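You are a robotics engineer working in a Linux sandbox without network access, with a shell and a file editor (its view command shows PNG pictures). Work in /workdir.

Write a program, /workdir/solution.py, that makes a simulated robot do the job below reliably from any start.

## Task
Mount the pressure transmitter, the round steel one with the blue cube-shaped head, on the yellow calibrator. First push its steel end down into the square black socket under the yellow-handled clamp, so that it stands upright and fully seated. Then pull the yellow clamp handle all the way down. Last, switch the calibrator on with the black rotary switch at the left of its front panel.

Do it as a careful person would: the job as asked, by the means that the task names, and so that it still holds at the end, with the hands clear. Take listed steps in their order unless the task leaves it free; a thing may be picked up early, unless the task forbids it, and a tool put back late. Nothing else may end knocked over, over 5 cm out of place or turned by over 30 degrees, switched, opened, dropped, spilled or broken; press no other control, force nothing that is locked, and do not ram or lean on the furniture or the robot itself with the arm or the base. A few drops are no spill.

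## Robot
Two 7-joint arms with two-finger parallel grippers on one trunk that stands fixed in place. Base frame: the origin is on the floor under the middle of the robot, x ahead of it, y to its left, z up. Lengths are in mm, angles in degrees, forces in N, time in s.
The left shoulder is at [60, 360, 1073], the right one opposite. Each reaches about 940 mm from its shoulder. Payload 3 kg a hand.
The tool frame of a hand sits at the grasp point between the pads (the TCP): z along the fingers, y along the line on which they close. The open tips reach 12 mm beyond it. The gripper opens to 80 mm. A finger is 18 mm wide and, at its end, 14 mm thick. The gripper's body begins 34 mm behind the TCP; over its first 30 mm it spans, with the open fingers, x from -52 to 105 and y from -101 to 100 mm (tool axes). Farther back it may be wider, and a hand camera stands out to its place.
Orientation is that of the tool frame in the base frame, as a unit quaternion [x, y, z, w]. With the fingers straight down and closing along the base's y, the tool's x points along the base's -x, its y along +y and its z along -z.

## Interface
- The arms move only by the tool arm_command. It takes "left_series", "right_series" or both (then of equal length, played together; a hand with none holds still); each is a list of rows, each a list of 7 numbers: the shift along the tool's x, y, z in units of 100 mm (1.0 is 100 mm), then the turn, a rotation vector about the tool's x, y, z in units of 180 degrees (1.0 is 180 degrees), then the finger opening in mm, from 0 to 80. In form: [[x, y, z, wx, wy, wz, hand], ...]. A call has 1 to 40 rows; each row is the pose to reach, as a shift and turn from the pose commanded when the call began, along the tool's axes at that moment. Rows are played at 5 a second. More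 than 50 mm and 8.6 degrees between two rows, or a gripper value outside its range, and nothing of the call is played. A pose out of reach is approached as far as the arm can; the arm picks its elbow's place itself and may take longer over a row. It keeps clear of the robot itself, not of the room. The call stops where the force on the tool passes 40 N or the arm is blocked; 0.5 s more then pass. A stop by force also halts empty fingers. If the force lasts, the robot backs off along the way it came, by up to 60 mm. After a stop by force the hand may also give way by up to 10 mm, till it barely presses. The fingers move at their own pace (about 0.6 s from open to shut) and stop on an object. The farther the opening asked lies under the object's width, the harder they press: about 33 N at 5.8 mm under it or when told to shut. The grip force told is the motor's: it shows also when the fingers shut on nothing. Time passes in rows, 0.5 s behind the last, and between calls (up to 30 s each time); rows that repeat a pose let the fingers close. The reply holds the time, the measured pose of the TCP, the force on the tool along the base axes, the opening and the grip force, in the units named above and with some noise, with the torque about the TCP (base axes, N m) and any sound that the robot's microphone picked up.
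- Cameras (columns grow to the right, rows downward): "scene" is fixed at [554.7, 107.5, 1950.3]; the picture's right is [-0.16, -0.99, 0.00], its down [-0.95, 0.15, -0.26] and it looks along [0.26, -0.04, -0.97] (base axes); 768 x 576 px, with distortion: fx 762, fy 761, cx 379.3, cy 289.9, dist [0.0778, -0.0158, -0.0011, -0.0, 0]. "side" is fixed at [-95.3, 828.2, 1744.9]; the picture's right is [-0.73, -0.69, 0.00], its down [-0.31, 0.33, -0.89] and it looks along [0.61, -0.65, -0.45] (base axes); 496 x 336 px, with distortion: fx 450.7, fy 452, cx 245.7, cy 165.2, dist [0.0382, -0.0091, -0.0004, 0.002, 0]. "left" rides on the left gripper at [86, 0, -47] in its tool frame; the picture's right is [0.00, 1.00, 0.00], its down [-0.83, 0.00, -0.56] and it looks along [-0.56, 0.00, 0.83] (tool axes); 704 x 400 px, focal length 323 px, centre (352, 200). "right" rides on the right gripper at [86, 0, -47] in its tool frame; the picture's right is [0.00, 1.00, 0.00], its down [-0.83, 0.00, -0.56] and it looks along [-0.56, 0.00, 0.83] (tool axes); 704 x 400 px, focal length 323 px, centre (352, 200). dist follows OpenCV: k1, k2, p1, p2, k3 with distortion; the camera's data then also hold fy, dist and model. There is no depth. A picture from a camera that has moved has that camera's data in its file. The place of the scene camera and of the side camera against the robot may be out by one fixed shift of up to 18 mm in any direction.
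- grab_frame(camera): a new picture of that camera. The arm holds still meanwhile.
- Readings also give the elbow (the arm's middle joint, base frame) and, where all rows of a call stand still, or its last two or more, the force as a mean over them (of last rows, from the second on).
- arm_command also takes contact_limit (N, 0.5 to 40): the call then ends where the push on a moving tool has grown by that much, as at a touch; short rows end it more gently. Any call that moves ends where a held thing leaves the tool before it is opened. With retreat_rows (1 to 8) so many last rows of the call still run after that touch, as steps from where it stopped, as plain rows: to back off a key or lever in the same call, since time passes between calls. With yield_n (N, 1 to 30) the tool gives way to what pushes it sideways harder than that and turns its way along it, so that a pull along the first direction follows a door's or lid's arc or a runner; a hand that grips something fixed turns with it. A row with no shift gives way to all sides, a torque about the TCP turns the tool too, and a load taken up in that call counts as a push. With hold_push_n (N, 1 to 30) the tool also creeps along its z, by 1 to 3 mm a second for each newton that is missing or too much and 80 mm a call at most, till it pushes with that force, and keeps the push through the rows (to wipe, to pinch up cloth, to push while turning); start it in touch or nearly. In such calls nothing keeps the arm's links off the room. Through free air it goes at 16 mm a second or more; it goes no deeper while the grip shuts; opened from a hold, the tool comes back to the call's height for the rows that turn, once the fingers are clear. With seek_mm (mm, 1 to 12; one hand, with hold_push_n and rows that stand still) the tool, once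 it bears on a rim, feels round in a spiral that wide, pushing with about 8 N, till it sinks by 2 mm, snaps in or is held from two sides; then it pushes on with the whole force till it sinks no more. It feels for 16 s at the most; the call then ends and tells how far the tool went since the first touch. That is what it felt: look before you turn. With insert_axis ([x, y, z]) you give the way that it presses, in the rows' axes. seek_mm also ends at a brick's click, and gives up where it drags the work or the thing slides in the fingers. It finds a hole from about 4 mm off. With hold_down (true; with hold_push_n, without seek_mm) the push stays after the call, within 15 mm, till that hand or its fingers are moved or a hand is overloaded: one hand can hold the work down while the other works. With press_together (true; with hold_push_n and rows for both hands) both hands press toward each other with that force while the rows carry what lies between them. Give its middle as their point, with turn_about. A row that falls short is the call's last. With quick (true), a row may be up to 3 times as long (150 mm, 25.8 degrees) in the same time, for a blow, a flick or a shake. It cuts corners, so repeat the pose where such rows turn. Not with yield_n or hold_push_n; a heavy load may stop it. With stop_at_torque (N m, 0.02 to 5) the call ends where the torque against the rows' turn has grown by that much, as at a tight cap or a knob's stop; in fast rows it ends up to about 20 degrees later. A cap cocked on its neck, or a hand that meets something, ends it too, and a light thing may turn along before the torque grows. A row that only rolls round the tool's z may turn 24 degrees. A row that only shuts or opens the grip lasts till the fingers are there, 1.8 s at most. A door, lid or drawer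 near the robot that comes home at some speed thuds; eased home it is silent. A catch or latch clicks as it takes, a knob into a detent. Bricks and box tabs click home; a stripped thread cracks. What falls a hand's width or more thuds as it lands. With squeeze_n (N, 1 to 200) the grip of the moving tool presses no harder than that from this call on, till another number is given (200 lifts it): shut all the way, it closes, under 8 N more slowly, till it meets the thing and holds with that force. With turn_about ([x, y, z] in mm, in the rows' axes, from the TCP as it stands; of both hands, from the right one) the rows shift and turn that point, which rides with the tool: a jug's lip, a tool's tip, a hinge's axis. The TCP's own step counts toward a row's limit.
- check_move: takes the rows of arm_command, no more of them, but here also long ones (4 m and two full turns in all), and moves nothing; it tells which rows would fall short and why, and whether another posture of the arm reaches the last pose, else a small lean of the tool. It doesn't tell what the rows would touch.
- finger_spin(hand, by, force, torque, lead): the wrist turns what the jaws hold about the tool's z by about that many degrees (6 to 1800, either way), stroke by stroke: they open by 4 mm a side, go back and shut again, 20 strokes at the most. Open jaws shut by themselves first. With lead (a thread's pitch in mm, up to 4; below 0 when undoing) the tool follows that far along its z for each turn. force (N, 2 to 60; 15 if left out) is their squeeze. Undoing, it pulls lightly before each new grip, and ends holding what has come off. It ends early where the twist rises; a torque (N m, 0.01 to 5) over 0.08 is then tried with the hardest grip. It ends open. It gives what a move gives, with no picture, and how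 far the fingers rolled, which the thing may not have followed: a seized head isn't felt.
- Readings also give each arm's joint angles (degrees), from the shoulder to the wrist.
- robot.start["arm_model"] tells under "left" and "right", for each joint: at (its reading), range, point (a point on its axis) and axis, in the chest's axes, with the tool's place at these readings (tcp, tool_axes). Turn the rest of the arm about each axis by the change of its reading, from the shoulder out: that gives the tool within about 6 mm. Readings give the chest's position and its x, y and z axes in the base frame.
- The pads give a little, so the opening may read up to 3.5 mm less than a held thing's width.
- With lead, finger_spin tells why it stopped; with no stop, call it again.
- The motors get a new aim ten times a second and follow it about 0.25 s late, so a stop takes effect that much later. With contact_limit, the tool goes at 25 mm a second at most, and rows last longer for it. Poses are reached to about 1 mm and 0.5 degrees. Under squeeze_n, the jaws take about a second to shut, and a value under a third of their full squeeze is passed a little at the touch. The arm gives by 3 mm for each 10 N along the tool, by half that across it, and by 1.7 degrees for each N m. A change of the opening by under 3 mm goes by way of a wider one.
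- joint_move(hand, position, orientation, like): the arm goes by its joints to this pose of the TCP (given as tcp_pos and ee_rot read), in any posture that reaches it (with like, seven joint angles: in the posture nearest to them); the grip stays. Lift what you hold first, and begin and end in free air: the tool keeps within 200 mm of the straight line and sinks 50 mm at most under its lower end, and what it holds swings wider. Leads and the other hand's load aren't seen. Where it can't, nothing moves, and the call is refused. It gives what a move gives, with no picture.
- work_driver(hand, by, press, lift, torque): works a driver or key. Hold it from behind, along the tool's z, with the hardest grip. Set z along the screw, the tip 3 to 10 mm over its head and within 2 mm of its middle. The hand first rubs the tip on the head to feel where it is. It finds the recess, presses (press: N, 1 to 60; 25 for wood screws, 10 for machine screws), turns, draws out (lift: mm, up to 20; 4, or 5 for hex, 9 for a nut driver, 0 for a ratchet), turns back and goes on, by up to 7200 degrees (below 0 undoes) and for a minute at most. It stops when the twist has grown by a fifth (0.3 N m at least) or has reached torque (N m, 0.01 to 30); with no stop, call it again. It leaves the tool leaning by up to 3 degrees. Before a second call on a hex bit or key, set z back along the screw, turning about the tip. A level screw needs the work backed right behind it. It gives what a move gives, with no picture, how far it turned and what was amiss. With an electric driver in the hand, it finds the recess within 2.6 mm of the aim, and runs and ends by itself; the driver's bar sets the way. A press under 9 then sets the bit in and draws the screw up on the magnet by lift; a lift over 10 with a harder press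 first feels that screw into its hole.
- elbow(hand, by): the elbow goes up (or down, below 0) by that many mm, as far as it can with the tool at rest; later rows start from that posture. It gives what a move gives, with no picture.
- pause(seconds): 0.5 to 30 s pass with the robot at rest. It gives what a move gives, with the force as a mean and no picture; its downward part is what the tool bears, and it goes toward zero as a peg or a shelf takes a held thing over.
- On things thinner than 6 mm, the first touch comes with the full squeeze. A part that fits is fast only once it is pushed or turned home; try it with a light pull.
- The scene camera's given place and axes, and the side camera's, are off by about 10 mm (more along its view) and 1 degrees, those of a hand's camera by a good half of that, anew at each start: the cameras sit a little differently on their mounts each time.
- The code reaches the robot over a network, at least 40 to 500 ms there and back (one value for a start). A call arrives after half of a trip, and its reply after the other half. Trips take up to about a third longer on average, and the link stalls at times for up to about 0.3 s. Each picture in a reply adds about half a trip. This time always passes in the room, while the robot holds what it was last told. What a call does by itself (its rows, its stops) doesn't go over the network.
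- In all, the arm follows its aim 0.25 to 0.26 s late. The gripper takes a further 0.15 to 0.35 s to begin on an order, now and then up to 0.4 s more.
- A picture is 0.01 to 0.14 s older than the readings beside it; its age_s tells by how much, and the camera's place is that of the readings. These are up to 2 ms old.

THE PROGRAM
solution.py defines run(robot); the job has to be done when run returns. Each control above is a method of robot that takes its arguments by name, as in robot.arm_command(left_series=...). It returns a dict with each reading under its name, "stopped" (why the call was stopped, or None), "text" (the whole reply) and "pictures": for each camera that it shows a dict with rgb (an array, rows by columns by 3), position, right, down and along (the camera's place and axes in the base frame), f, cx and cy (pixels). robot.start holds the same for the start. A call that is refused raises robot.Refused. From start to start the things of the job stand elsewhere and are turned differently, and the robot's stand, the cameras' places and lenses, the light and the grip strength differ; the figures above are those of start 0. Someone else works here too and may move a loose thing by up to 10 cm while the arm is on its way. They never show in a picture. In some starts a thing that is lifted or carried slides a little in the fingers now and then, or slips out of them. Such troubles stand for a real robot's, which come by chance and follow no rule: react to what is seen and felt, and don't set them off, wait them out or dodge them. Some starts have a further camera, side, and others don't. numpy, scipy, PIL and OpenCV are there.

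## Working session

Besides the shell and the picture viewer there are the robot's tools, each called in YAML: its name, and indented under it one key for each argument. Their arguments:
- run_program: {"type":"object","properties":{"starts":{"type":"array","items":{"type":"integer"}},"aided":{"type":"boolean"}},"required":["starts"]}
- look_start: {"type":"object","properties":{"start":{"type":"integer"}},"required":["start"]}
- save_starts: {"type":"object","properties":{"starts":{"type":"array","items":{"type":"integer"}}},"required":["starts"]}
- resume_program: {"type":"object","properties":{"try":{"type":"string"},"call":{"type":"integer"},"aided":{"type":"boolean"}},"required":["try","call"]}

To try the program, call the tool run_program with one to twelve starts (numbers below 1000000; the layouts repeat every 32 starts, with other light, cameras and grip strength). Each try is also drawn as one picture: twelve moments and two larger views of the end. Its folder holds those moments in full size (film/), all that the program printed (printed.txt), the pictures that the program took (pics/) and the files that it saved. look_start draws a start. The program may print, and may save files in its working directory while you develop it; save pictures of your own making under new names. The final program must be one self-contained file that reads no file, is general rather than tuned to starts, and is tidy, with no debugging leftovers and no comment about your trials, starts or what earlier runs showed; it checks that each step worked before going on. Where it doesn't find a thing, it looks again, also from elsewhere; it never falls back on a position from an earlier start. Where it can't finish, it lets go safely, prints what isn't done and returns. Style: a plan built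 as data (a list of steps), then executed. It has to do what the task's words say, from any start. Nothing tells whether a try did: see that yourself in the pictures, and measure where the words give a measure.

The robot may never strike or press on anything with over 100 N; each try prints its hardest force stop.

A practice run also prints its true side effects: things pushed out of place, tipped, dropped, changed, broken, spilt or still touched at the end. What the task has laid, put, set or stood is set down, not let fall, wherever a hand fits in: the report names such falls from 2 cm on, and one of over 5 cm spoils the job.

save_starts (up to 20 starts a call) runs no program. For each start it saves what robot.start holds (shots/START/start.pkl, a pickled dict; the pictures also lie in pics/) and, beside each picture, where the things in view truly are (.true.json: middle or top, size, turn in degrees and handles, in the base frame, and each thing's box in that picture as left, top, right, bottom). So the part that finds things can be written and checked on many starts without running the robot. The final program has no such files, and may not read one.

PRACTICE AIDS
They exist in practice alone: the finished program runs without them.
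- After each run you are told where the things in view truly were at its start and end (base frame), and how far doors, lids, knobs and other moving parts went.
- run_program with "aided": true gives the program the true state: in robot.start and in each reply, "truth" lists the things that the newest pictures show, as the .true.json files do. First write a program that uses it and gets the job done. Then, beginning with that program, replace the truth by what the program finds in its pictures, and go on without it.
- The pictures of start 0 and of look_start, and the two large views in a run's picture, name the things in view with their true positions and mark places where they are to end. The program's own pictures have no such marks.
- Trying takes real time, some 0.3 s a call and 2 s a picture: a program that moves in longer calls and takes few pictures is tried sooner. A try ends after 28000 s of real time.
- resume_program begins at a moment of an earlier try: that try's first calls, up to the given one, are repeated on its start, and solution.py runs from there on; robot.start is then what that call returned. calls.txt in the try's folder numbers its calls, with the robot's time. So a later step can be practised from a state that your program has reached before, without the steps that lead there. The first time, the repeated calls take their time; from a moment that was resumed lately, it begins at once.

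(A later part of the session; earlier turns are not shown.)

```bash
cd /workdir && ls && wc -l src/*.py main.py && cat src/a_geometry.py
```

```text
__pycache__
ba.py
bench.py
brief.py
build.py
cl_search.py
coll.py
core.py
dev.py
devrun.py
grid.py
lib.py
main.py
mont.py
ortho.py
pics
plantest.py
reach.py
runs
shots
show.py
solution.py
src
start0
sw_search.py
tab.py
work
xarm.py
   298 src/a_geometry.py
   440 src/b_motion.py
   251 src/c_sight.py
   358 src/d_eyes.py
   346 src/e_job.py
  1693 main.py
  3386 total
"""Mount the pressure transmitter on the yellow calibrator, clamp it and switch the calibrator on.

Lengths are in mm and angles in degrees. Poses are 4x4 matrices, in the rig frame unless named
otherwise: its origin lies on the bench under the middle of the socket, x points into the bench
(toward the calibrator), y to the left and z up.
"""
import contextlib
import itertools
from collections import namedtuple

import cv2
import numpy as np
from scipy import ndimage
from scipy.spatial import ConvexHull
from scipy.spatial.transform import Rotation
from scipy.stats import rankdata


class Trouble(Exception):
    """A step did not work out."""


# ---------------------------------------------------------------- geometry

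X, Y, Z = np.eye(3)


def unit(v):
    return v / np.linalg.norm(v, axis=-1, keepdims=True)


def turn(axis, degrees):
    return Rotation.from_rotvec(np.radians(degrees) * np.asarray(axis)).as_matrix()


def pose(rotation=np.eye(3), position=(0, 0, 0)):
    frame = np.eye(4)
    frame[:3, :3], frame[:3, 3] = rotation, position
    return frame


def camera_pose(picture):
    return pose(np.array([picture[axis] for axis in ("right", "down", "along")]).T, picture["position"])


def shifted(frame, shift):
    return pose(frame[:3, :3], frame[:3, 3] + shift)


def backed(tool, distance):
    """The tool pose drawn back along its fingers."""
    return shifted(tool, -distance * tool[:3, 2])


def place(frame, points):
    """Points of a frame, or of each frame of a stack, in the parent frame."""
    moved = np.asarray(points, float) @ np.swapaxes(frame[..., :3, :3], -1, -2)
    return moved + (frame[:, None, :3, 3] if frame.ndim == 3 else frame[:3, 3])


def attitude(heading, pitch, roll=0):
    """Tool orientation: the fingers lean by pitch from straight down toward the heading."""
    return turn(Z, heading) @ turn(Y, -pitch) @ np.diag([-1.0, 1.0, -1.0]) @ turn(Z, roll)


def apart(a, b):
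    """Distance and angle between two poses, or between those of two stacks."""
    cosine = ((a[..., :3, :3] * b[..., :3, :3]).sum((-2, -1)) - 1) / 2
    return np.linalg.norm(a[..., :3, 3] - b[..., :3, 3], axis=-1), np.degrees(np.arccos(np.clip(cosine, -1, 1)))


def tilt(frame):
    return np.degrees(np.arccos(np.clip(frame[2, 2], -1, 1)))


def heading_of(frame):
    return np.degrees(np.arctan2(frame[1, 0], frame[0, 0]))


def polyline(corners, mm=25, degrees=8):
    """Closely spaced poses along straight legs through the given ones."""
    poses = [corners[0]]
    for a, b in zip(corners, corners[1:]):
        twist = Rotation.from_matrix(a[:3, :3].T @ b[:3, :3]).as_rotvec()
        shift = b[:3, 3] - a[:3, 3]
        count = max(np.linalg.norm(shift) / mm, np.degrees(np.linalg.norm(twist)) / degrees, 1)
        parts = np.linspace(0, 1, int(np.ceil(count)) + 1)[1:]
        turns = Rotation.from_rotvec(parts[:, None] * twist).as_matrix()
        poses += [pose(a[:3, :3] @ r, a[:3, 3] + t * shift) for r, t in zip(turns, parts)]
    return np.array(poses)


def lattice(*axes):
    return np.stack(np.meshgrid(*axes, indexing="ij"), -1).reshape(-1, len(axes)).astype(float)


def shell(low, high, radius, step):
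    """Spheres (x, y, z, radius) that line the inside of a box."""
    low, high = np.add(low, radius), np.subtract(high, radius)
    grid = lattice(*[np.linspace(a, b, int(np.ceil((b - a) / step)) + 1) for a, b in zip(low, high)])
    grid = grid[(np.isclose(grid, low) | np.isclose(grid, high)).any(1)]
    return np.c_[grid, np.full(len(grid), radius)]


def box_gaps(points, boxes):
    """Distance from each point to the nearest box (low corner, high corner); below 0 inside."""
    points = np.asarray(points, np.float32)
    gaps = np.full(points.shape[:-1], 1e3, np.float32)
    columns = [np.ascontiguousarray(points[..., k]) for k in range(3)]
    for low, high in np.asarray(boxes, np.float32):
        x, y, z = [np.maximum(a - c, c - b) for c, a, b in zip(columns, low, high)]
        outside = np.sqrt(np.maximum(x, 0) ** 2 + np.maximum(y, 0) ** 2 + np.maximum(z, 0) ** 2)
        gaps = np.minimum(gaps, outside + np.minimum(np.maximum(np.maximum(x, y), z), 0))
    return gaps


def padded(box, margin):
    return np.subtract(box[0], margin), np.add(box[1], margin)


def bounds(frame, box):
    """The upright box around a box of another frame."""
    corners = place(frame, lattice(*zip(*box)))
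    return corners.min(0), corners.max(0)


def clearance(frames, spheres, boxes):
    """For each frame, the least gap between the spheres that it carries and the boxes."""
    return (box_gaps(place(np.asarray(frames), spheres[:, :3]), boxes) - spheres[:, 3]).min(-1)


# ---------------------------------------------------------------- the workplace

BENCH_HEIGHT = 850
BENCH = ((-225, -460, -850), (450, 2000, 0))
PLATE = ((-50, -49, 0), (97, 49, 12))
SOCKET = ((-32, -28, 12), (32, 28, 32))
CASE = ((140, -109, 0), (325, 109, 150))
POSTS = [((57, 15, 12), (83, 26, 166)), ((57, -26, 12), (83, -15, 166))]
FIXTURES = [
    PLATE, SOCKET, CASE, *POSTS,
    ((59, -37, 125), (81, 37, 164)),          # bolts of the clamp
    ((135, 104, 0), (165, 116, 156)),         # corner guards
    ((135, -116, 0), (165, -104, 156)),
    ((222, -75, 0), (240, 75, 194)),          # carrying handle
    ((114, -83, 35), (140, -53, 65)),         # pressure dial
    ((118, 8, 22), (140, 40, 36)),            # plugs
    ((133, 195, 0), (335, 443, 139)),         # the next instrument, its button and its clamp
    ((122, 222, 22), (140, 258, 58)),
    ((-42, 215, 0), (108, 415, 12)),
    ((-20, 255, 0), (70, 405, 30)),
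    ((25, 255, 0), (75, 330, 60)),
    ((62, 303, 0), (105, 377, 120)),
    ((20, 326, 100), (108, 354, 325)),
    ((-40, 495, 0), (140, 640, 32)),          # the instrument beyond it
    ((30, 520, 0), (125, 640, 370)),
    ((20, 660, 0), (340, 950, 230)),
    ((60, -390, 0), (240, -203, 115)),        # logger station
    ((-35, -330, 0), (70, -225, 42)),
]
LEADS = ((30, -65, 0), (140, 50, 45))
ROOM = [
    BENCH,
    ((-270, -1200, -850), (500, -445, 1500)),  # cabinet
    ((380, -900, 0), (700, 2000, 1500)),       # back wall
    ((185, -450, 650), (450, 2000, 1500)),     # shelf
]
WORK_AREA = ((-235, -440), (200, 520))
LOGGER = ((-12, -22, 0), (12, 22, 80))        # a loose data logger as blue as the transmitter's head

SEAT, RIM = PLATE[1][2], SOCKET[1][2]
PIVOT = np.array([70.0, 0, 153])
LEVER_SWING = 85
HANDLE, HANDLE_AXIS, HANDLE_RADIUS = np.array([76.0, 0, 334]), unit(np.array([0.17, 0, 1])), 11
LEVER = [((53, -12, 140), (81, 12, 253)), ((13, -10, 205), (92, 10, 232)), ((58, -6, 250), (76, 6, 294))]
HANDLE_BOX = ((58, -12, 290), (96, 12, 373))
SWITCH, SWITCH_FACE = np.array([140.0, 75, 45]), 115

# The transmitter's own frame has its origin under the foot, z along it and x toward the gland.
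HEAD_WIDTH, HEAD_BOTTOM, BODY_RADIUS, CENTRE = 30, 66, 20, np.array([0, 0, 48.0])
TRANSMITTER = np.array([[0, 0, 20, 20], [0, 0, 48, 17], [0, 0, 80, 22]]
                       + [[17 * np.cos(a), 17 * np.sin(a), 4, 4] for a in np.arange(8) * np.pi / 4])


def lowest(frames):
    """The height of the transmitter's lowest point in a pose, or in each of a stack."""
    return (place(frames, TRANSMITTER[:, :3])[..., 2] - TRANSMITTER[:, 3]).min(-1)


def lever_at(degrees):
    """How the clamp's lever is displaced when it is pulled down by so much."""
    rotation = turn(Y, -degrees)
    return pose(rotation, PIVOT - rotation @ PIVOT)


# ---------------------------------------------------------------- the robot's shape

CAMERA = pose(np.array([[0, 1, 0], [-0.8273, 0, -0.5617], [-0.5617, 0, 0.8273]]).T, (86, 0, -47))
PALM = np.vstack([
    shell((-20, -101, -108), (20, 101, -35), 7, 16),
    shell((-52, -18, -82), (-28, 18, -46), 3, 15),
    [[x, y, z, 8] for x, z in ((90, -57), (98, -69), (86, -76), (78, -66)) for y in (-7, 7)],
    [[30 + 12 * k, 0, -95 + 5 * k, 6] for k in range(5)],
    [[0, 0, -95, 33], [0, 0, -135, 48], [0, 0, -170, 46], [0, 0, -210, 48], [0, 0, -250, 48],
     [-48, -48, -128, 20], [-30, -65, -128, 18], [-65, -30, -128, 18], [0, 60, -120, 12], [0, 88, -112, 12]],
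])
TRUNK = np.array([[-170, 0, z, 60] for z in range(750, 1500, 80)] + [[-130, 0, 1550, 120]]
                 + [[60, y, z, 95] for y in (-360, 360) for z in (800, 900)], float)


def finger(opening, side):
    y = opening / 2
    return np.vstack([shell((-9, y, -9), (9, y + 14, 12), 2, 10),
                      shell((-10, y + 8, -22), (10, y + 19, -9), 2, 12),
                      shell((-10.5, y + 8, -35), (10.5, y + 24, -22), 2, 12)]) * [1, side, 1, 1]


def hand(opening, slimmer=0):
    return np.vstack([PALM, *(finger(opening, side) - (0, 0, 0, slimmer) for side in (1, -1))])


class Chain:
    """Kinematics of one arm in the base frame, for many postures at once."""

    LINK_RADII = np.array([70] * 6 + [75, 65, 60, 55, 55, 55, 58, 45, 40])
    STRAIGHT_ELBOW = 27

    def __init__(self, start, side):
        model = start["arm_model"][side]
        axes, origin = np.array(start["chest axes"]).T, np.array(start["chest position"])
        self.zero = np.array(model["at"])
        self.low, self.high = np.array(model["range"], float).T
        self.points = np.array(model["point"]) @ axes.T + origin
        self.axes = unit(np.array(model["axis"]) @ axes.T)
        self.skews = np.array([np.cross(np.eye(3), axis) for axis in self.axes])
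        self.tool = pose(Rotation.from_matrix(axes @ np.array(model["tool_axes"]).T).as_matrix(),
                         axes @ model["tcp"] + origin)
        self.shoulder = self.points[1]

    def forward(self, joints):
        """Tool poses, and a point on and the direction of each joint's axis."""
        angles = np.radians(joints - self.zero)[..., None, None]
        turns = np.eye(3) + np.sin(angles) * self.skews + (1 - np.cos(angles)) * (self.skews @ self.skews)
        frames = np.tile(np.eye(4), (len(joints), 1, 1))
        points, axes = np.zeros((2, len(joints), 7, 3))
        for k in range(7):
            points[:, k] = frames[:, :3, :3] @ self.points[k] + frames[:, :3, 3]
            axes[:, k] = frames[:, :3, :3] @ self.axes[k]
            frames[:, :3, :3] = frames[:, :3, :3] @ turns[:, k]
            frames[:, :3, 3] = points[:, k] - frames[:, :3, :3] @ self.points[k]
        return frames @ self.tool, points, axes

    def solve(self, goals, joints, rounds, ease=0):
        """Damped least squares toward the goals; ease draws the joints away from their limits."""
        middle, half = (self.low + self.high) / 2, (self.high - self.low) / 2
        for left in range(rounds, -1, -1):
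            tools, points, axes = self.forward(joints)
            twist = Rotation.from_matrix(goals[:, :3, :3] @ tools[:, :3, :3].transpose(0, 2, 1)).as_rotvec()
            error = np.c_[goals[:, :3, 3] - tools[:, :3, 3], 300 * twist]
            if not left:
                return joints, np.linalg.norm(error, axis=1) < 1.5
            columns = np.concatenate([np.cross(axes, tools[:, None, :3, 3] - points), 300 * axes], 2)
            jacobian = columns.transpose(0, 2, 1)
            inverse = columns @ np.linalg.inv(jacobian @ columns + 40 * np.eye(6))
            step = np.degrees((inverse @ error[..., None])[..., 0])
            if ease and left > 5:
                spread = (joints - middle) / half
                pull = -ease * (4 * spread ** 3 + spread * [0.3, 0, 1.5, 0, 0.3, 0, 0.3])
                step += pull - (inverse @ (jacobian @ pull[..., None]))[..., 0]
            step *= 20 / np.maximum(np.abs(step).max(1, keepdims=True), 20)
            joints = np.clip(joints + step, self.low + 1, self.high - 1)

    def postures(self, goals):
        """Postures that reach the goals, and the index of the goal that each one reaches."""
        wrists = lattice((0, -80, 80), (-150, -45, 60))
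        index = np.repeat(np.arange(len(goals)), len(wrists))
        way = goals[index, :3, 3] - self.shoulder
        seeds = np.tile([0.0, 25, 0, 85, 0, 60, 0], (len(index), 1))
        seeds[:, 0] = np.degrees(np.arctan2(way[:, 1], way[:, 0])) * self.axes[0, 2]
        seeds[:, [4, 6]] = np.tile(wrists, (len(goals), 1))
        joints, reached = self.solve(goals[index], seeds, 40, ease=6)
        joints, index = joints[reached], index[reached]
        distinct = np.unique(np.c_[index, np.round(joints / 20)], axis=0, return_index=True)[1]
        return joints[distinct], index[distinct]

    def slack(self, joints):
        """Degrees left to the nearest joint limit or to the fully stretched arm."""
        to_limit = np.minimum(joints - self.low, self.high - joints).min(-1)
        return np.minimum(to_limit, 0.7 * (joints[..., 3] - self.STRAIGHT_ELBOW))

    def links(self, joints):
        """Centres of the spheres that stand for the upper arm and the forearm."""
        _, points, axes = self.forward(joints)
        shoulder, upper, elbow, wrist = (points[:, k] for k in (0, 2, 3, 4))
        parts = np.linspace(0, 1, 6)[:, None, None]
        bulge = wrist + 70 * axes[:, 5] + np.array([0, 0.25, 0.45])[:, None, None] * (elbow - wrist)
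        centres = [shoulder + parts * (upper - shoulder), elbow + parts * (wrist - elbow), bulge]
        return np.concatenate(centres).transpose(1, 0, 2)
```

```bash
cd /workdir && cat src/b_motion.py
```

```text
# ---------------------------------------------------------------- moving the arms

Stroke = namedtuple("Stroke", "cost poses gap detail")     # a path of the tool and its least clearance
Choice = namedtuple("Choice", "score arm joints stroke")   # who plays it, from which posture

LEAST_GAP, LEAST_SLACK = 6, 6
JOINT_STEP = np.array([30, 30, 40, 35, 50, 50, 70])
HAND_BULK = np.array([[0, 0, -60, 115], [0, 0, -170, 55], [0, 0, -250, 50]], float)


class Cell:
    """The robot and what is known of the things around it."""

    def __init__(self, robot):
        self.robot, self.reading = robot, robot.start
        self.rig = None
        self.lever_angle = 0
        self.transmitter = self.logger = None
        self.clutter = []
        self.arms = [Arm(self, side) for side in ("left", "right")]

    def to_rig(self, frames):
        return np.linalg.inv(self.rig) @ frames

    def obstacles(self, lever=True, transmitter=True, clutter=True, tight=0):
        """Boxes around all things; tight lets the hand come so much nearer to those that are fixed."""
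        boxes = [padded(box, -tight) if tight else box for box in ROOM + FIXTURES] + (self.clutter if clutter else [])
        if lever:
            boxes += [bounds(lever_at(self.lever_angle), box) for box in [*LEVER, HANDLE_BOX]]
        if self.logger is not None:
            boxes += [bounds(self.logger, padded(LOGGER, 3))]
        if transmitter and self.transmitter is not None:
            centres = place(self.transmitter, TRANSMITTER[:3, :3])
            boxes += [padded((centre, centre), radius) for centre, radius in zip(centres, TRANSMITTER[:3, 3])]
        return boxes


class Arm:
    def __init__(self, cell, side):
        self.cell, self.side = cell, side
        self.chain = Chain(cell.robot.start, side)
        self.aim = self.reported()      # the pose last commanded, base frame
        self.offset = np.zeros(3)       # where the tool is by its camera, less where it reads
        mount = np.linalg.inv(self.aim) @ camera_pose(cell.robot.start["pictures"][side])
        self.mount = mount if apart(mount, CAMERA)[0] > 2 else CAMERA   # less than that is the readings' own error
        self.opening = 80
        self.load = None                # the transmitter's pose in the tool frame while it is held
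        self.sounds = ""

    def read(self, name):
        return np.array(self.cell.reading[f"{self.side}_{name}"], float)

    def reported(self):
        return pose(Rotation.from_quat(self.read("ee_rot")).as_matrix(), self.read("tcp_pos"))

    def tool(self):
        return self.cell.to_rig(shifted(self.reported(), self.offset))

    def force(self):
        return self.read("ft_force") @ self.cell.rig[:3, :3]

    def width(self):
        return float(self.read("gripper_width"))

    def holds(self):
        return self.load is not None and self.width() > HEAD_WIDTH - 6

    def lowered_to(self, level):
        """The tool pose, straight down from here, at which the load reaches down to this level."""
        return shifted(self.tool(), (level - lowest(self.tool() @ self.load)) * Z)

    # -- planning

    def bulk(self, joints):
        """Centres and radii of spheres around the arm and its hand, base frame."""
        around_hand = place(self.chain.forward(joints)[0], HAND_BULK[:, :3])
        return (np.concatenate([self.chain.links(joints), around_hand], 1),
                np.r_[Chain.LINK_RADII, HAND_BULK[:, 3]])

    def present_bulk(self):
        centres, radii = self.bulk(self.read("joint angles")[None])
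        return centres[0], radii

    def link_gaps(self, joints, boxes):
        """Clearance of the links from the boxes, and of the whole arm from the rest of the robot."""
        other = next(arm for arm in self.cell.arms if arm is not self)
        centres, radii = self.bulk(joints)
        links = len(Chain.LINK_RADII)
        gaps = box_gaps(place(np.linalg.inv(self.cell.rig), centres[:, :links]), boxes) - radii[:links]
        theirs, their_radii = other.present_bulk()
        theirs, their_radii = np.r_[theirs, TRUNK[:, :3]], np.r_[their_radii, TRUNK[:, 3]]
        between = np.linalg.norm(centres[:, 3:, None] - theirs, axis=-1) - radii[3:, None] - their_radii
        folded = np.linalg.norm(centres[:, links:, None] - centres[:, None, :6], axis=-1)
        folded -= radii[links:, None] + radii[:6]
        return np.min([gaps.min(1), between.min((1, 2)), folded.min((1, 2))], 0)

    def reaches(self, poses, boxes):
        """Which of the poses the arm reaches with something to spare."""
        if not len(poses):
            return np.zeros(0, bool)
        joints, index = self.chain.postures(self.cell.rig @ np.array(poses))
        good = (self.chain.slack(joints) > LEAST_SLACK) & (self.link_gaps(joints, boxes) > LEAST_GAP)
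        return np.isin(np.arange(len(poses)), index[good])

    def best(self, strokes, boxes, from_here=False):
        """The stroke and the first posture with the most to spare all along the way, or None."""
        strokes = [stroke for stroke in strokes if stroke.gap >= LEAST_GAP]
        if not strokes:
            return None
        length = max(len(stroke.poses) for stroke in strokes)
        paths = self.cell.rig @ np.array([s.poses[np.minimum(np.arange(length), len(s.poses) - 1)] for s in strokes])
        here = np.tile(self.read("joint angles"), (len(paths), 1)), np.arange(len(paths))
        first, index = here if from_here else self.chain.postures(paths[:, 0])
        joints, slack, room = first, np.full(len(index), 20.0), np.full(len(index), 40.0)
        for k in range(length):
            if not len(index):
                return None
            joints, reached = self.chain.solve(paths[index, k], joints, 4)
            slack = np.minimum(slack, self.chain.slack(joints))
            room = np.minimum(room, self.link_gaps(joints, boxes))
            good = reached & (slack > LEAST_SLACK) & (room > LEAST_GAP)
            first, index, joints, slack, room = (a[good] for a in (first, index, joints, slack, room))
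        if not len(index):
            return None
        merit = np.array([min(stroke.gap, 20) - stroke.cost for stroke in strokes])
        distance = np.abs(first - self.read("joint angles")).sum(1)
        score = merit[index] + 0.6 * slack + 0.3 * room - 0.006 * distance
        k = np.argmax(score)
        return Choice(score[k], self, first[k], strokes[index[k]])

    def route(self, goal):
        """Postures that lead to the goal through free air, or None."""
        boxes, shape = self.cell.obstacles(), hand(self.opening)

        def steps(corners, size):
            counts = [int(np.ceil(np.max(np.abs(b - a) / size))) + 1 for a, b in zip(corners, corners[1:])]
            return np.vstack([np.linspace(a, b, n)[1:] for a, b, n in zip(corners, corners[1:], counts)])

        def gap(joints):
            tools = self.cell.to_rig(self.chain.forward(joints)[0])
            return min(clearance(tools, shape, boxes).min(), self.link_gaps(joints, boxes).min() + 25)

        now = self.read("joint angles")
        ends = np.array([now, goal])
        wanted = min(gap(ends) - 4, 40)
        random = np.random.default_rng(0)
        lifted = self.chain.forward(ends)[0]
        detours = []
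        for lift in ((-40, 0, 40), (-90, 0, 60), (-60, 0, 160), (-170, 0, 120), (-150, 0, 300)):
            raised = np.array([shifted(tool, self.cell.rig[:3, :3] @ lift) for tool in lifted])
            a, b = self.chain.solve(raised, ends, 20)[0]
            detours += [[a], [b], [(a + b) / 2], [a, b]]
            detours += [[a, np.clip((a + b) / 2 + noise, self.chain.low + 10, self.chain.high - 10), b]
                        for noise in random.normal(0, 25, (8, 7))]
        best, widest = None, min(gap(now[None]) - 2, LEAST_GAP)
        for vias in [[]] + sorted(detours, key=len):
            found = gap(steps([now, *vias, goal], JOINT_STEP / 10))
            if found > widest:
                best, widest = steps([now, *vias, goal], JOINT_STEP), found
                if found >= wanted:
                    break
        return best

    # -- acting

    def note(self, reply):
        self.cell.reading = reply
        self.sounds += "".join(line for line in reply["text"].splitlines() if line.startswith("heard"))
        if reply["stopped"] or "out of reach" in reply["text"]:
            self.aim = self.reported()
            return False
        return True

    def travel(self, goal, target=None):
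        """Take the empty hand to a posture, and with a target exactly to that pose."""
        if np.abs(goal - self.read("joint angles")).max() < 2:
            return
        postures = self.route(goal)
        if postures is None:
            raise Trouble(f"the {self.side} arm has no free way")
        tools = self.chain.forward(postures)[0]
        if target is not None:
            tools[-1] = self.cell.rig @ target
        for k, (posture, tool) in enumerate(zip(postures, tools), 1):
            try:
                reply = self.cell.robot.joint_move(
                    hand=self.side, position=tool[:3, 3].tolist(), like=posture.tolist(),
                    orientation=Rotation.from_matrix(tool[:3, :3]).as_quat().tolist())
            except self.cell.robot.Refused as refusal:
                if k == len(postures):
                    raise Trouble(f"the {self.side} arm cannot get there: {refusal}")
                continue
            self.aim = tool
            if not self.note(reply):
                raise Trouble(f"the {self.side} arm was stopped on its way")

    def begin(self, choice, opening):
        """Go to where the chosen stroke starts."""
        self.travel(choice.joints, choice.stroke.poses[0])
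        self.grip(opening)

    def send(self, aims, **options):
        """Play base frame poses as rows; False if that ended early."""
        for first in range(0, len(aims), 40):
            part = np.array(aims[first:first + 40])
            moves = np.linalg.inv(self.aim) @ part
            rows = np.c_[moves[:, :3, 3] / 100, Rotation.from_matrix(moves[:, :3, :3]).as_rotvec() / np.pi,
                         np.full(len(part), self.opening)]
            try:
                reply = self.cell.robot.arm_command(**{f"{self.side}_series": rows.tolist()}, **options)
            except self.cell.robot.Refused as refusal:
                raise Trouble(f"the {self.side} arm refused a move: {refusal}")
            self.aim = part[-1]
            if not self.note(reply):
                return False
        return True

    def go(self, *poses, mm=25, dwell=1, **options):
        """Move the tool along straight legs through the poses; False if it ended early."""
        aims = polyline([self.aim] + [shifted(self.cell.rig @ p, -self.offset) for p in poses], mm)
        return self.send([*aims[1:], *[aims[-1]] * dwell], **options)

    def move(self, *poses, **options):
        if not self.go(*poses, **options):
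            raise Trouble(f"the {self.side} hand was stopped: {self.cell.reading['stopped'] or 'out of reach'}")

    def settle(self, target, within=0.9):
        """Take out what a move has left over, in free air."""
        for _ in range(4):
            distance, angle = apart(self.tool(), target)
            if distance < within and angle < 0.6 * within:
                break
            self.aim = self.reported()
            self.move(target, mm=5, dwell=2)

    def grip(self, opening):
        if opening != self.opening:
            self.opening = opening
            self.send([self.aim] * 4)

    def retreat(self):
        """Draw the open hand out from among the things by the freest straight way."""
        now, boxes, shape = self.tool(), self.cell.obstacles(), hand(self.opening)
        ways = unit(lattice((0, 1), (0, 1), (0, 1))[1:] @ [-X, Z, -now[:3, 2]])
        paths = [[shifted(now, distance * way) for distance in range(0, 131, 10)] for way in ways]
        gaps = np.minimum([clearance(path, shape, boxes) for path in paths], 40)
        if gaps[0, 0] < 40 or now[2, 3] < 200:
            self.go(paths[np.argmax(gaps.mean(1) + 3 * gaps.min(1) + 5 * ways[:, 2])][-1], contact_limit=10)


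# ---------------------------------------------------------------- the strokes of the job

Transfer = namedtuple("Transfer", "grip goal carry")

APPROACH, GRASP_OPENING, HOVER = 75, 60, RIM + 15
GRASPING_HAND = hand(GRASP_OPENING, slimmer=3)
PITCHES = (-30, -15, 0, 15, 25, 35, 42, 48, 55, 62)
FACES, TWISTS = range(0, 360, 90), (0, -15, 15)
# Grasps in the transmitter's frame: twist against the face, face, pitch, height, distance short of the axis
UPRIGHT_GRASPS = lattice(TWISTS, FACES, PITCHES, (84, 88), (0,))
FALLEN_GRASPS = lattice(TWISTS, FACES, (*range(-120, -44, 15), 42, 48, 55, 62, 75, 90, 105), (82,), (4, 8, 12))
BODY_GRASPS = lattice((0,), range(0, 360, 15), (*range(-135, -59, 15), *range(60, 136, 15)), (12, 28, 44), (6,))
SEATS = [(0, pose(turn(Z, yaw), SEAT * Z)) for yaw in range(0, 360, 15)]
CAGE_OPENING, HANDLE_OPENING = 28, 64
SWITCH_OVERLAP = 12
# Attitudes in which the hand fits in front of the panel: which finger pushes, heading, pitch, roll
SWITCH_ATTITUDES = [(-1, -6, 72, 48), (-1, -3, 62, 51), (-1, -32, 26, -58), (1, -48, 75, -75)]


def look_strokes(target, heading, elevation, distance, boxes):
    """Poses from which the hand's camera sees the target, the nearer to the wish the cheaper."""
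    strokes = []
    for swing, dip, far in lattice((0, -15, 15, -30, 30, -50, 50), (0, -15, 12), (1, 1.2, 1.5)):
        tool = pose(attitude(heading + swing, 56 - elevation - dip))
        camera = tool @ CAMERA
        tool = shifted(tool, target - camera[:3, 3] - far * distance * camera[:3, 2])
        cost = 0.15 * abs(swing) + 0.2 * abs(dip) + 15 * (far - 1)
        strokes.append(Stroke(cost, tool[None], clearance([tool], hand(80), boxes)[0] - 25, None))
    return strokes


def grip_on(face, pitch, height, short):
    """The tool's pose in the frame of the transmitter that it holds."""
    return backed(pose(attitude(face, pitch), height * Z), short)


def grip_cost(face, pitch, height, short):
    """Best is a full grip on the head's plain faces, with the hand leaning as it has to at the socket."""
    if height < HEAD_BOTTOM:
        return 18 + 0.15 * abs(height - CENTRE[2]) + 0.05 * abs(abs(pitch) - 90)
    return min(0.15 * abs(pitch - 40), 12) + 6 * (face % 180 != 0) + 0.9 * abs(height - 84) + 0.6 * short


def usable(arm, tools, boxes):
    """Which tool poses are in reach and free to be approached."""
    _, first, back = np.unique(tools.round(2) + 0.0, axis=0, return_index=True, return_inverse=True)
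    free = np.ones(len(first), bool)
    for distance in np.linspace(0, APPROACH, 4):
        free[free] = clearance(tools[first][free] @ pose(position=-distance * Z), GRASPING_HAND, boxes) >= LEAST_GAP
    free[free] = arm.reaches(tools[first][free], boxes)
    return free[back.ravel()]


def grasps(arm, boxes):
    """(cost, tool pose, grip) for taking the transmitter; shutting fingers turn its head square to themselves."""
    if arm.load is not None:
        return [(0, arm.tool(), np.linalg.inv(arm.load))]
    source = arm.cell.transmitter
    options = [BODY_GRASPS] + [UPRIGHT_GRASPS] * bool(tilt(source) < 60) + [FALLEN_GRASPS] * bool(tilt(source) > 30)
    found = [(grip_cost(*grip) + 0.23 * abs(twist), source @ pose(turn(Z, twist)) @ grip_on(*grip), grip_on(*grip))
             for twist, *grip in np.concatenate(options)]
    good = itertools.compress(found, usable(arm, np.array([tool for _, tool, _ in found]), boxes))
    return sorted(good, key=lambda grasp: grasp[0])[:60]


def hovering(tool, load=np.eye(4)):
    """The tool pose, straight above this one, at which the load clears the socket."""
    return shifted(tool, max(HOVER - lowest(tool @ load), 0) * Z)


def carry_routes(start, end):
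    """Ways for the tool from over the grasp to over the goal: the low and short ones first."""
    yield 0, [start, end]
    for extra, rise in ((1, 0), (3, 60)):
        height = max(start[2, 3], end[2, 3]) + rise
        raised = shifted(start, (height - start[2, 3]) * Z)
        yield extra, [raised, shifted(end, (height - end[2, 3]) * Z), end]
        for front in (-75, -125):
            before = shifted(end, (front - end[0, 3], 0, 0))
            entry = [shifted(before, (height - end[2, 3]) * Z), before, end]
            yield extra, [raised, *entry]
            if raised[0, 3] > front:
                yield extra, [raised, shifted(raised, (front - raised[0, 3], 0, 0)), *entry]


def transfer_strokes(arm, starts, goals, boxes):
    """Ways for the arm to bring the transmitter from one of the grasps to one of the (cost, pose) goals."""
    if not starts or not goals:
        return []
    (grasp_costs, tools, grips), (goal_costs, rests) = map(np.array, zip(*starts)), map(np.array, zip(*goals))
    first, last = np.indices((len(starts), len(goals))).reshape(2, -1)
    ends = rests[last] @ grips[first]
    turns = apart(tools[first], ends)[1]
    costs = grasp_costs[first] + goal_costs[last] + 0.015 * turns + 3 * np.abs(ends[:, 0, 1])
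    ranked = np.argsort(np.minimum(rankdata(costs), 3 * rankdata(turns)))
    ranked = ranked[clearance(ends[ranked], GRASPING_HAND[::8], [BENCH]) > 0][:1500]
    approach = APPROACH if arm.load is None else 0
    strokes = []
    for k in ranked[usable(arm, ends[ranked], boxes)][:90]:
        start, grip, goal, end = tools[first[k]], grips[first[k]], rests[last[k]], ends[k]
        load = np.linalg.inv(grip)
        spheres = np.c_[place(load, TRANSMITTER[:, :3]), TRANSMITTER[:, 3]]
        in_and_out = np.r_[polyline([backed(start, approach), start]), polyline([end, backed(end, APPROACH)])]
        limit = min(clearance(in_and_out, GRASPING_HAND, boxes).min(), 17)
        found = []
        for extra, carry in carry_routes(hovering(start, load), hovering(end, load)):
            gap = min(limit, clearance(polyline([start, *carry]), hand(2 * BODY_RADIUS, slimmer=3), boxes).min(),
                      clearance(polyline(carry, 12)[1:], spheres, boxes).min() + 3)
            found.append((gap - extra, gap, extra, carry))
            if gap >= limit:
                break
        _, gap, extra, carry = max(found, key=lambda entry: entry[0])
        poses = polyline([backed(start, approach), start, *carry, end, backed(end, APPROACH)], 40, 15)
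        strokes.append(Stroke(costs[k] + extra, poses, gap, Transfer(grip, goal, carry)))
    return strokes


def free_spots(boxes):
    """Places on the bench in front of the socket, the freest first."""
    spots = lattice((-105, -150), range(-100, 201, 50), (0,))
    room = box_gaps(spots + 30 * Z, [box for box in boxes if box is not BENCH])
    return spots[np.argsort(-np.minimum(room, 75) + 0.05 * np.abs(spots[:, 1] - 60))[:5]]


def stopovers(arms, boxes, lean):
    """(cost, pose) for standing or laying the transmitter down; cheap if an arm can go on from there to the socket."""
    height = BODY_RADIUS if lean else CENTRE[2]
    rests = np.array([pose(turn(Z, yaw) @ turn(Y, lean), spot + height * Z) @ pose(position=-CENTRE)
                      for spot in free_spots(boxes) for yaw in range(0, 360, 30)])
    rests = rests[clearance(rests, TRANSMITTER, [box for box in boxes if box is not BENCH]) > 15]
    costs = np.full(len(rests), 20.0)
    for arm, pitch in itertools.product(arms, PITCHES):
        grip = (0, pitch, 84, 8 if lean else 0)
        if len(rests) and usable(arm, np.array([seat @ grip_on(*grip) for _, seat in SEATS]), boxes).any():
            good = usable(arm, rests @ grip_on(*grip), boxes)
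            costs[good] = np.minimum(costs[good], grip_cost(*grip))
    return [(8 + cost + 3 * (roll % 90 != 0), rest @ pose(turn(Z, roll)))
            for cost, rest in zip(costs, rests) for roll in (range(0, 360, 30) if lean else (0, 180))]


def cage(grasp, degrees):
    """The tool pose around the clamp's handle when that is pulled down by so much."""
    first, last, sign = grasp
    lever = lever_at(degrees)
    along = unit(first + (last - first) * min(degrees / LEVER_SWING, 1))
    across = sign * unit(np.cross(along, lever[:3, :3] @ HANDLE_AXIS))
    return pose(np.c_[np.cross(across, along), across, along], place(lever, HANDLE - 5 * HANDLE_AXIS))


def clamp_strokes(start, boxes):
    """Ways to take the handle loosely between the fingers, from the side, and to lead it down."""
    angles = np.linspace(start, LEVER_SWING + 4, 10)
    levers = np.array([lever_at(angle) for angle in angles])
    shape = hand(HANDLE_OPENING)
    strokes = []
    for heading, pitch, swing, end_pitch, sign in lattice((-75, -60, -45, 45, 60, 75), (60, 75, 88), (0, 15),
                                                          (45, 60, 75), (1, -1)):
        grasp = (attitude(heading, pitch)[:, 2], attitude(heading + swing * np.sign(heading), end_pitch)[:, 2], sign)
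        arc = np.array([cage(grasp, angle) for angle in angles])
        squareness = np.abs((arc[:, :3, 1] * levers[:, :3, 0]).sum(1)).min()
        if squareness > 0.6:
            poses = np.array([backed(arc[0], 90), backed(arc[0], 45), *arc, backed(arc[-1], 45), backed(arc[-1], 90)])
            gap = min(clearance(poses, shape, boxes).min(), clearance(np.linalg.inv(levers) @ arc, PALM, LEVER).min())
            strokes.append(Stroke(8 * (1 - squareness), poses, gap, grasp))
    return strokes


def switch_strokes(boxes):
    """Ways to push the upper end of the switch's bar to the right with one fingertip."""
    strokes = []
    shape = hand(80)
    for rank, (side, *angles) in enumerate(SWITCH_ATTITUDES):
        rotation = attitude(*angles)
        tip = lattice(range(-9, 10), side * np.arange(40, 55), range(-9, 13)) @ rotation.T
        depth = SWITCH_FACE + SWITCH_OVERLAP - tip[:, 0].max()
        tip = tip[tip[:, 0] + depth >= SWITCH_FACE + 2]
        corner = tip[np.argmin(tip @ [0, 0.82, 0.57])]
        origin = pose(rotation, (depth, *(SWITCH - corner)[1:]))
        beside = 15 + corner[1] - tip[:, 1].min()
        push = [shifted(origin, (0, y, z)) for y, z in ((beside, 4), (8, 4.5), (2, 6), (-6, 6))]
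        out = shifted(push[2], -(SWITCH_OVERLAP + 8) * X)
        fingertip = (shape[:, 2] > -12) & (side * shape[:, 1] > 0)
        for extra, way in enumerate((rotation[:, 2], unit(rotation[:, 2] + X), X)):
            entry = [shifted(push[0], -distance * way) for distance in (90, 30)]
            poses = polyline([*entry, *push, push[2], out, entry[0]], 15)
            gap = clearance(poses, shape[~fingertip], boxes).min()
            strokes.append(Stroke(0.5 * rank + extra, poses, gap, (entry, push, out)))
    return strokes
```

```bash
cd /workdir && cat src/e_job.py
```

```text
# ---------------------------------------------------------------- the job

REST_POSTURES = [np.array([swing, -35, 0, 105, 0, 105, 0], float) for swing in (-15, 0, -35, 15)]
LOOKOUT_HEIGHT = BENCH_HEIGHT + 540
RIG_MIDDLE = np.array([10.0, 20, 40])
SEARCHES = [((-90, 20, 40), 55), ((-90, -110, 40), 75), ((-60, 150, 40), 75), ((-60, -250, 40), 60),
            ((-120, 300, 40), 60), ((60, -130, 40), 45), ((60, 150, 40), 45)]    # target, elevation
VIEWPOINTS = [(-20, 30, 300), (15, 30, 300), (-40, 45, 380), (35, 45, 380)]     # swing, elevation, distance
CLAMPED, SWITCHED_ON = LEVER_SWING - 4, 15


class Job:
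    def __init__(self, robot):
        self.robot = robot
        self.cell = Cell(robot)
        self.eyes = Eyes(self.cell)
        self.arm = None         # the arm at work

    # -- arms and viewpoints

    def other_arm(self):
        return next(arm for arm in self.cell.arms if arm is not self.arm)

    def rest(self, arm):
        """Put an arm out of the way."""
        for posture in REST_POSTURES:
            if arm.route(posture) is not None:
                return arm.travel(posture)
        raise Trouble(f"the {arm.side} arm has no free way back")

    def look_at(self, target, swing, elevation=55, distance=400):
        """Take a picture of the target with the working hand, from about its shoulder's side."""
        way = target - place(np.linalg.inv(self.cell.rig), self.arm.chain.shoulder)
        heading = np.clip(np.degrees(np.arctan2(way[1], way[0])), -40, 20) + swing
        boxes = self.cell.obstacles()
        choice = self.arm.best(look_strokes(target, heading, elevation, distance, boxes), boxes)
        if choice is not None:
            self.arm.begin(choice, 80)
        return self.eyes.look(self.arm)

    def views_of(self, target):
        """Pictures from where the hand is, and then from one viewpoint after the other."""
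        yield self.eyes.look(self.arm)
        for viewpoint in VIEWPOINTS:
            yield self.look_at(target, *viewpoint)

    def measure(self, gauge, target):
        """The first answer that the gauge gives from pictures of the target."""
        for answer in map(gauge, self.views_of(target)):
            if answer is not None:
                return answer
        raise Trouble("no picture shows whether it worked")

    def employ(self, arm):
        """Put this arm to work and the other at rest, and match its camera to the rig."""
        self.arm = arm
        self.rest(self.other_arm())
        for swing in (25, -25):
            self.look_at(RIG_MIDDLE, swing)

    def choose(self, strokes, **obstacles):
        """The best of strokes(arm, boxes); the arm at work is kept unless the other does clearly better."""
        def best(arm):
            boxes = self.cell.obstacles(**obstacles)
            return arm.best(strokes(arm, boxes), boxes, from_here=arm.load is not None)

        choice = best(self.arm)
        if self.arm.load is None and (choice is None or choice.score < 24):
            self.rest(self.arm)
            rival = best(self.other_arm())
            if rival and (choice is None or rival.score > choice.score + 5):
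                self.employ(rival.arm)
                return best(rival.arm)
        return choice

    def choose_closely(self, strokes, **obstacles):
        """Like choose, but if need be the hand may pass nearer to the fixed things."""
        return self.choose(strokes, **obstacles) or self.choose(strokes, tight=4, **obstacles)

    # -- the calibrator

    def first_views(self):
        """Pictures from every camera: as things stand, then with the hands moved apart and raised."""
        cameras = [camera for camera in CAMERAS[::-1] if camera in self.robot.start["pictures"]]
        yield self.eyes.grab("scene")
        for shift, heading in itertools.product((0, 120), (0, 35, -35)):
            for arm, side in zip(self.cell.arms, (1, -1)):
                spot = arm.chain.shoulder + (330, side * shift, 0)
                tool = pose(attitude(heading, 10), (*spot[:2], LOOKOUT_HEIGHT))
                arm.send(polyline([arm.aim, tool])[1:])
            yield from map(self.eyes.grab, cameras)

    def find_calibrator(self):
        if not any(map(self.eyes.find_rig, self.first_views())):
            raise Trouble("no picture shows the calibrator")
        self.employ(min(self.cell.arms, key=lambda arm: np.linalg.norm(arm.chain.shoulder - self.cell.rig[:3, 3])))

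    def knows_calibrator(self):
        return self.eyes.is_sure()

    # -- the transmitter

    def survey(self):
        """Find the transmitter, look at it more closely and map the loose things around it."""
        for target, elevation in SEARCHES:
            self.rest(self.arm)
            views = self.eyes.overviews() + [self.look_at(target, swing, elevation) for swing in (25, -25)]
            if self.eyes.find_things(views):
                target = place(self.cell.transmitter, CENTRE)
                views += [self.look_at(target, swing, 65, 330) for swing in (-45, 45)]
                if self.eyes.find_things(views):
                    self.cell.clutter = self.eyes.clutter(views)
                    return
        raise Trouble("no picture shows the transmitter")

    def plan_transfer(self):
        """A way to the socket, or else to a place on the bench from which there is a better one."""
        def direct(arm, boxes):
            starts = [start for start in grasps(arm, boxes) if start[2][2, 3] > HEAD_BOTTOM - 10]
            return transfer_strokes(arm, starts, SEATS, boxes)

        def indirect(arm, boxes):
            starts = grasps(arm, boxes)
            return direct(arm, boxes) + [stroke for goals in rests
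                                         for stroke in transfer_strokes(arm, starts, goals, boxes)]

        choice = self.choose(direct, transmitter=False)
        if choice is None or choice.score < 10:
            frame, boxes = self.cell.transmitter, self.cell.obstacles(transmitter=False)
            rests = [[goal for goal in stopovers(self.cell.arms, boxes, lean) if apart(goal[1], frame)[0] > 25]
                     for lean in ((0, 90) if tilt(frame) > 30 else (0,))]
            choice = self.choose_closely(indirect, transmitter=False)
        if choice is None:
            self.cell.transmitter = None
            raise Trouble("no hand has a way with the transmitter")
        return choice

    def mount(self):
        if self.cell.transmitter is None:
            self.survey()
            if self.is_seated():
                return
        choice = self.plan_transfer()
        self.pick_up(choice)
        self.deliver(choice.stroke.detail)

    def pick_up(self, choice):
        """Close in on the transmitter, looking at each stage whether it is still there, and grasp it."""
        arm, planned, grip = self.arm, self.cell.transmitter, choice.stroke.detail.grip
        grasp, middle = backed(choice.stroke.poses[0], -APPROACH), grip[2, 3] * Z
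        arm.begin(choice, GRASP_OPENING)
        for distance in (35, 0):
            seen = self.cell.transmitter = self.eyes.follow(self.eyes.look(arm), self.cell.transmitter)
            shift = None if seen is None else place(seen, middle) - place(planned, middle)
            if seen is None or np.linalg.norm(shift) > 7 or apart(seen, planned)[1] > 15:
                raise Trouble("the transmitter is no longer as it was")
            target = backed(shifted(grasp, shift), distance)
            touched = not arm.go(target, mm=5, contact_limit=5)
            if apart(arm.tool(), target)[0] > 4:
                raise Trouble("the hand did not get to the transmitter")
        if not touched:
            arm.settle(target, 1.5)
        arm.grip(0)
        if not HEAD_WIDTH - 4 < arm.width() < (38 if grip[2, 3] > HEAD_BOTTOM else 44):
            self.let_go()
            self.cell.transmitter = None
            raise Trouble("the fingers did not get a good hold of the transmitter")
        arm.load = np.linalg.inv(grip)

    def check_load(self):
        """See how the transmitter sits in the hand now; if that is unclear, look again from higher up."""
        arm = self.arm
        for _ in range(3):
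            view = self.eyes.look(arm)
            if not arm.holds():
                raise Trouble("the transmitter has slipped out of the fingers")
            seen = self.eyes.held(view, arm.tool(), self.cell.transmitter)
            if seen is not None:
                self.cell.transmitter, arm.load = seen, np.linalg.inv(arm.tool()) @ seen
                return
            arm.go(shifted(arm.tool(), 12 * Z), mm=5)
        raise Trouble("no picture shows how the transmitter sits in the hand")

    def deliver(self, transfer):
        """Carry the transmitter to its goal and set it down there, following how it shifts in the hand."""
        arm, way, tries = self.arm, list(transfer.carry), 0
        while tries < 10:
            over, free = hovering(transfer.goal), True
            error = np.linalg.inv(over) @ self.cell.transmitter
            allowed = (1 if transfer.goal[2, 3] == SEAT else 4) + 0.3 * tries
            tries += not way
            if way:
                free = arm.go(way.pop(0), contact_limit=6)
            elif np.linalg.norm(error[:3, 3]) > allowed or tilt(error) > allowed:
                free = arm.go(over @ np.linalg.inv(arm.load), mm=5, dwell=2, contact_limit=5)
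            elif self.lower(transfer.goal):
                return self.release(transfer.goal)
            if not free and arm.holds():
                arm.go(shifted(arm.tool(), 12 * Z), mm=5)
            self.check_load()
            distance, angle = apart(np.linalg.inv(arm.load), transfer.grip)
            if not free or distance > 5 or angle > 6:
                transfer, tries = self.plan_transfer().stroke.detail, tries + 1
                way = list(transfer.carry)
        raise Trouble("the transmitter could not be set in its place")

    def lower(self, goal):
        """Push the transmitter down onto the goal; False, and lifted again, if it stayed above it."""
        arm, start, level = self.arm, self.arm.tool(), lowest(goal)
        socket = goal[2, 3] == SEAT
        if not arm.go(arm.lowered_to(level + 8), mm=3, contact_limit=4) and arm.holds() and socket:
            arm.send([arm.aim] * 2, hold_push_n=10, seek_mm=5, insert_axis=(-arm.tool()[2, :3]).tolist())
        if arm.holds():
            arm.go(arm.lowered_to(level - 8), mm=2, contact_limit=10 if socket else 4)
        self.check_load()
        if lowest(self.cell.transmitter) < level + (4 if socket else 7):
            return True
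        arm.go(start, mm=5)
        return False

    def release(self, goal):
        arm, left = self.arm, self.cell.transmitter
        arm.load = None
        arm.grip(GRASP_OPENING)
        arm.move(backed(arm.tool(), APPROACH), mm=15)
        self.cell.transmitter = self.eyes.follow(self.eyes.look(arm), left if tilt(goal) > 1 else stood_up(left))

    def is_seated(self):
        frame = self.cell.transmitter
        return frame is not None and tilt(frame) < 4 and np.all(np.abs(frame[:3, 3] - SEAT * Z) < (8, 4, 4))

    # -- the clamp

    def pull_clamp(self):
        start = self.cell.lever_angle
        choice = self.choose_closely(lambda arm, boxes: clamp_strokes(start, boxes), lever=False)
        if choice is None:
            raise Trouble("no hand reaches the clamp's handle")
        arm, grasp = self.arm, choice.stroke.detail
        arm.begin(choice, HANDLE_OPENING)
        self.eyes.look(arm)
        arm.move(cage(grasp, start), mm=5, contact_limit=6)
        arm.grip(CAGE_OPENING)
        slowly_from = max(LEVER_SWING - 6, start)
        if arm.go(*[cage(grasp, angle) for angle in np.linspace(start, slowly_from, 28)], dwell=2):
            arm.go(*[cage(grasp, angle) for angle in np.linspace(slowly_from, LEVER_SWING + 6, 36)], contact_limit=10)
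        arm.grip(HANDLE_OPENING)
        arm.move(backed(arm.tool(), 90), mm=15)

    def is_clamped(self):
        self.cell.lever_angle = max(self.measure(self.eyes.lever_angle, PIVOT - 70 * X), 0)
        return self.cell.lever_angle > CLAMPED

    # -- the switch

    def switch_on(self):
        choice = self.choose_closely(lambda arm, boxes: switch_strokes(boxes))
        if choice is None:
            raise Trouble("no hand reaches the switch")
        arm = self.arm
        (far, near), push, out = choice.stroke.detail
        arm.begin(choice, 80)
        self.eyes.look(arm)
        arm.move(near, mm=15)
        self.eyes.look(arm)
        arm.settle(near)
        arm.move(push[0], mm=5, contact_limit=6)
        arm.settle(push[0])
        arm.sounds = ""
        for nudge in polyline(push, 1.2)[1:]:
            if not arm.go(nudge) or "click" in arm.sounds or np.linalg.norm(arm.force()) > 16:
                break
        arm.move(shifted(arm.tool(), 1.5 * Y), shifted(arm.tool(), 1.5 * Y - (SWITCH_OVERLAP + 8) * X), mm=4)
        arm.move(out, far, mm=12)

    def is_on(self):
        return self.measure(self.eyes.switch_angle, SWITCH) > SWITCHED_ON

    # -- the end

    def step_back(self):
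        self.look_at(RIG_MIDDLE + 50 * Z, *VIEWPOINTS[0])

    def all_holds(self):
        seat = self.cell.transmitter
        self.cell.transmitter = self.measure(lambda view: self.eyes.follow(view, seat), seat[:3, 3] + 60 * Z)
        return self.is_seated() and self.is_clamped() and self.is_on()

    def withdraw(self):
        self.rest(self.arm)

    def hands_clear(self):
        boxes = self.cell.obstacles()
        return all(clearance([arm.tool()], hand(arm.opening), boxes)[0] > 50 for arm in self.cell.arms)

    def let_go(self):
        """After a mishap: set what the hand holds down on the free bench, open the hand and draw it back."""
        arm = self.arm
        if arm is None or self.cell.rig is None:
            return
        if arm.holds():
            raised = hovering(arm.tool(), arm.load)
            way = free_spots(self.cell.obstacles(transmitter=False))[0] - place(raised @ arm.load, CENTRE)
            arm.go(raised, shifted(raised, way * (1, 1, 0)), contact_limit=6)
            arm.go(arm.lowered_to(-20), mm=3, contact_limit=5)
        if arm.load is not None:
            arm.load = self.cell.transmitter = None
        arm.grip(max(arm.opening, HANDLE_OPENING))
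        arm.retreat()


Step = namedtuple("Step", "name act check tries")

PLAN = [
    Step("find the calibrator", Job.find_calibrator, Job.knows_calibrator, 3),
    Step("seat the transmitter in the socket", Job.mount, Job.is_seated, 14),
    Step("pull the clamp handle down", Job.pull_clamp, Job.is_clamped, 3),
    Step("switch the calibrator on", Job.switch_on, Job.is_on, 4),
    Step("see that everything holds", Job.step_back, Job.all_holds, 2),
    Step("take the hands away", Job.withdraw, Job.hands_clear, 2),
]


def carry_out(job, step):
    """Try a step till its check passes; False if it never does."""
    for _ in range(step.tries):
        try:
            step.act(job)
            if step.check(job):
                return True
        except Trouble as trouble:
            print(f"{step.name}: {trouble}")
            with contextlib.suppress(Trouble):
                job.let_go()
    return False


def run(robot):
    job = Job(robot)
    for number, step in enumerate(PLAN):
        if not carry_out(job, step):
            print("Not done:", "; ".join(left.name for left in PLAN[number:]))
            return
    print("Done: the transmitter is seated and clamped, and the calibrator is on.")
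```

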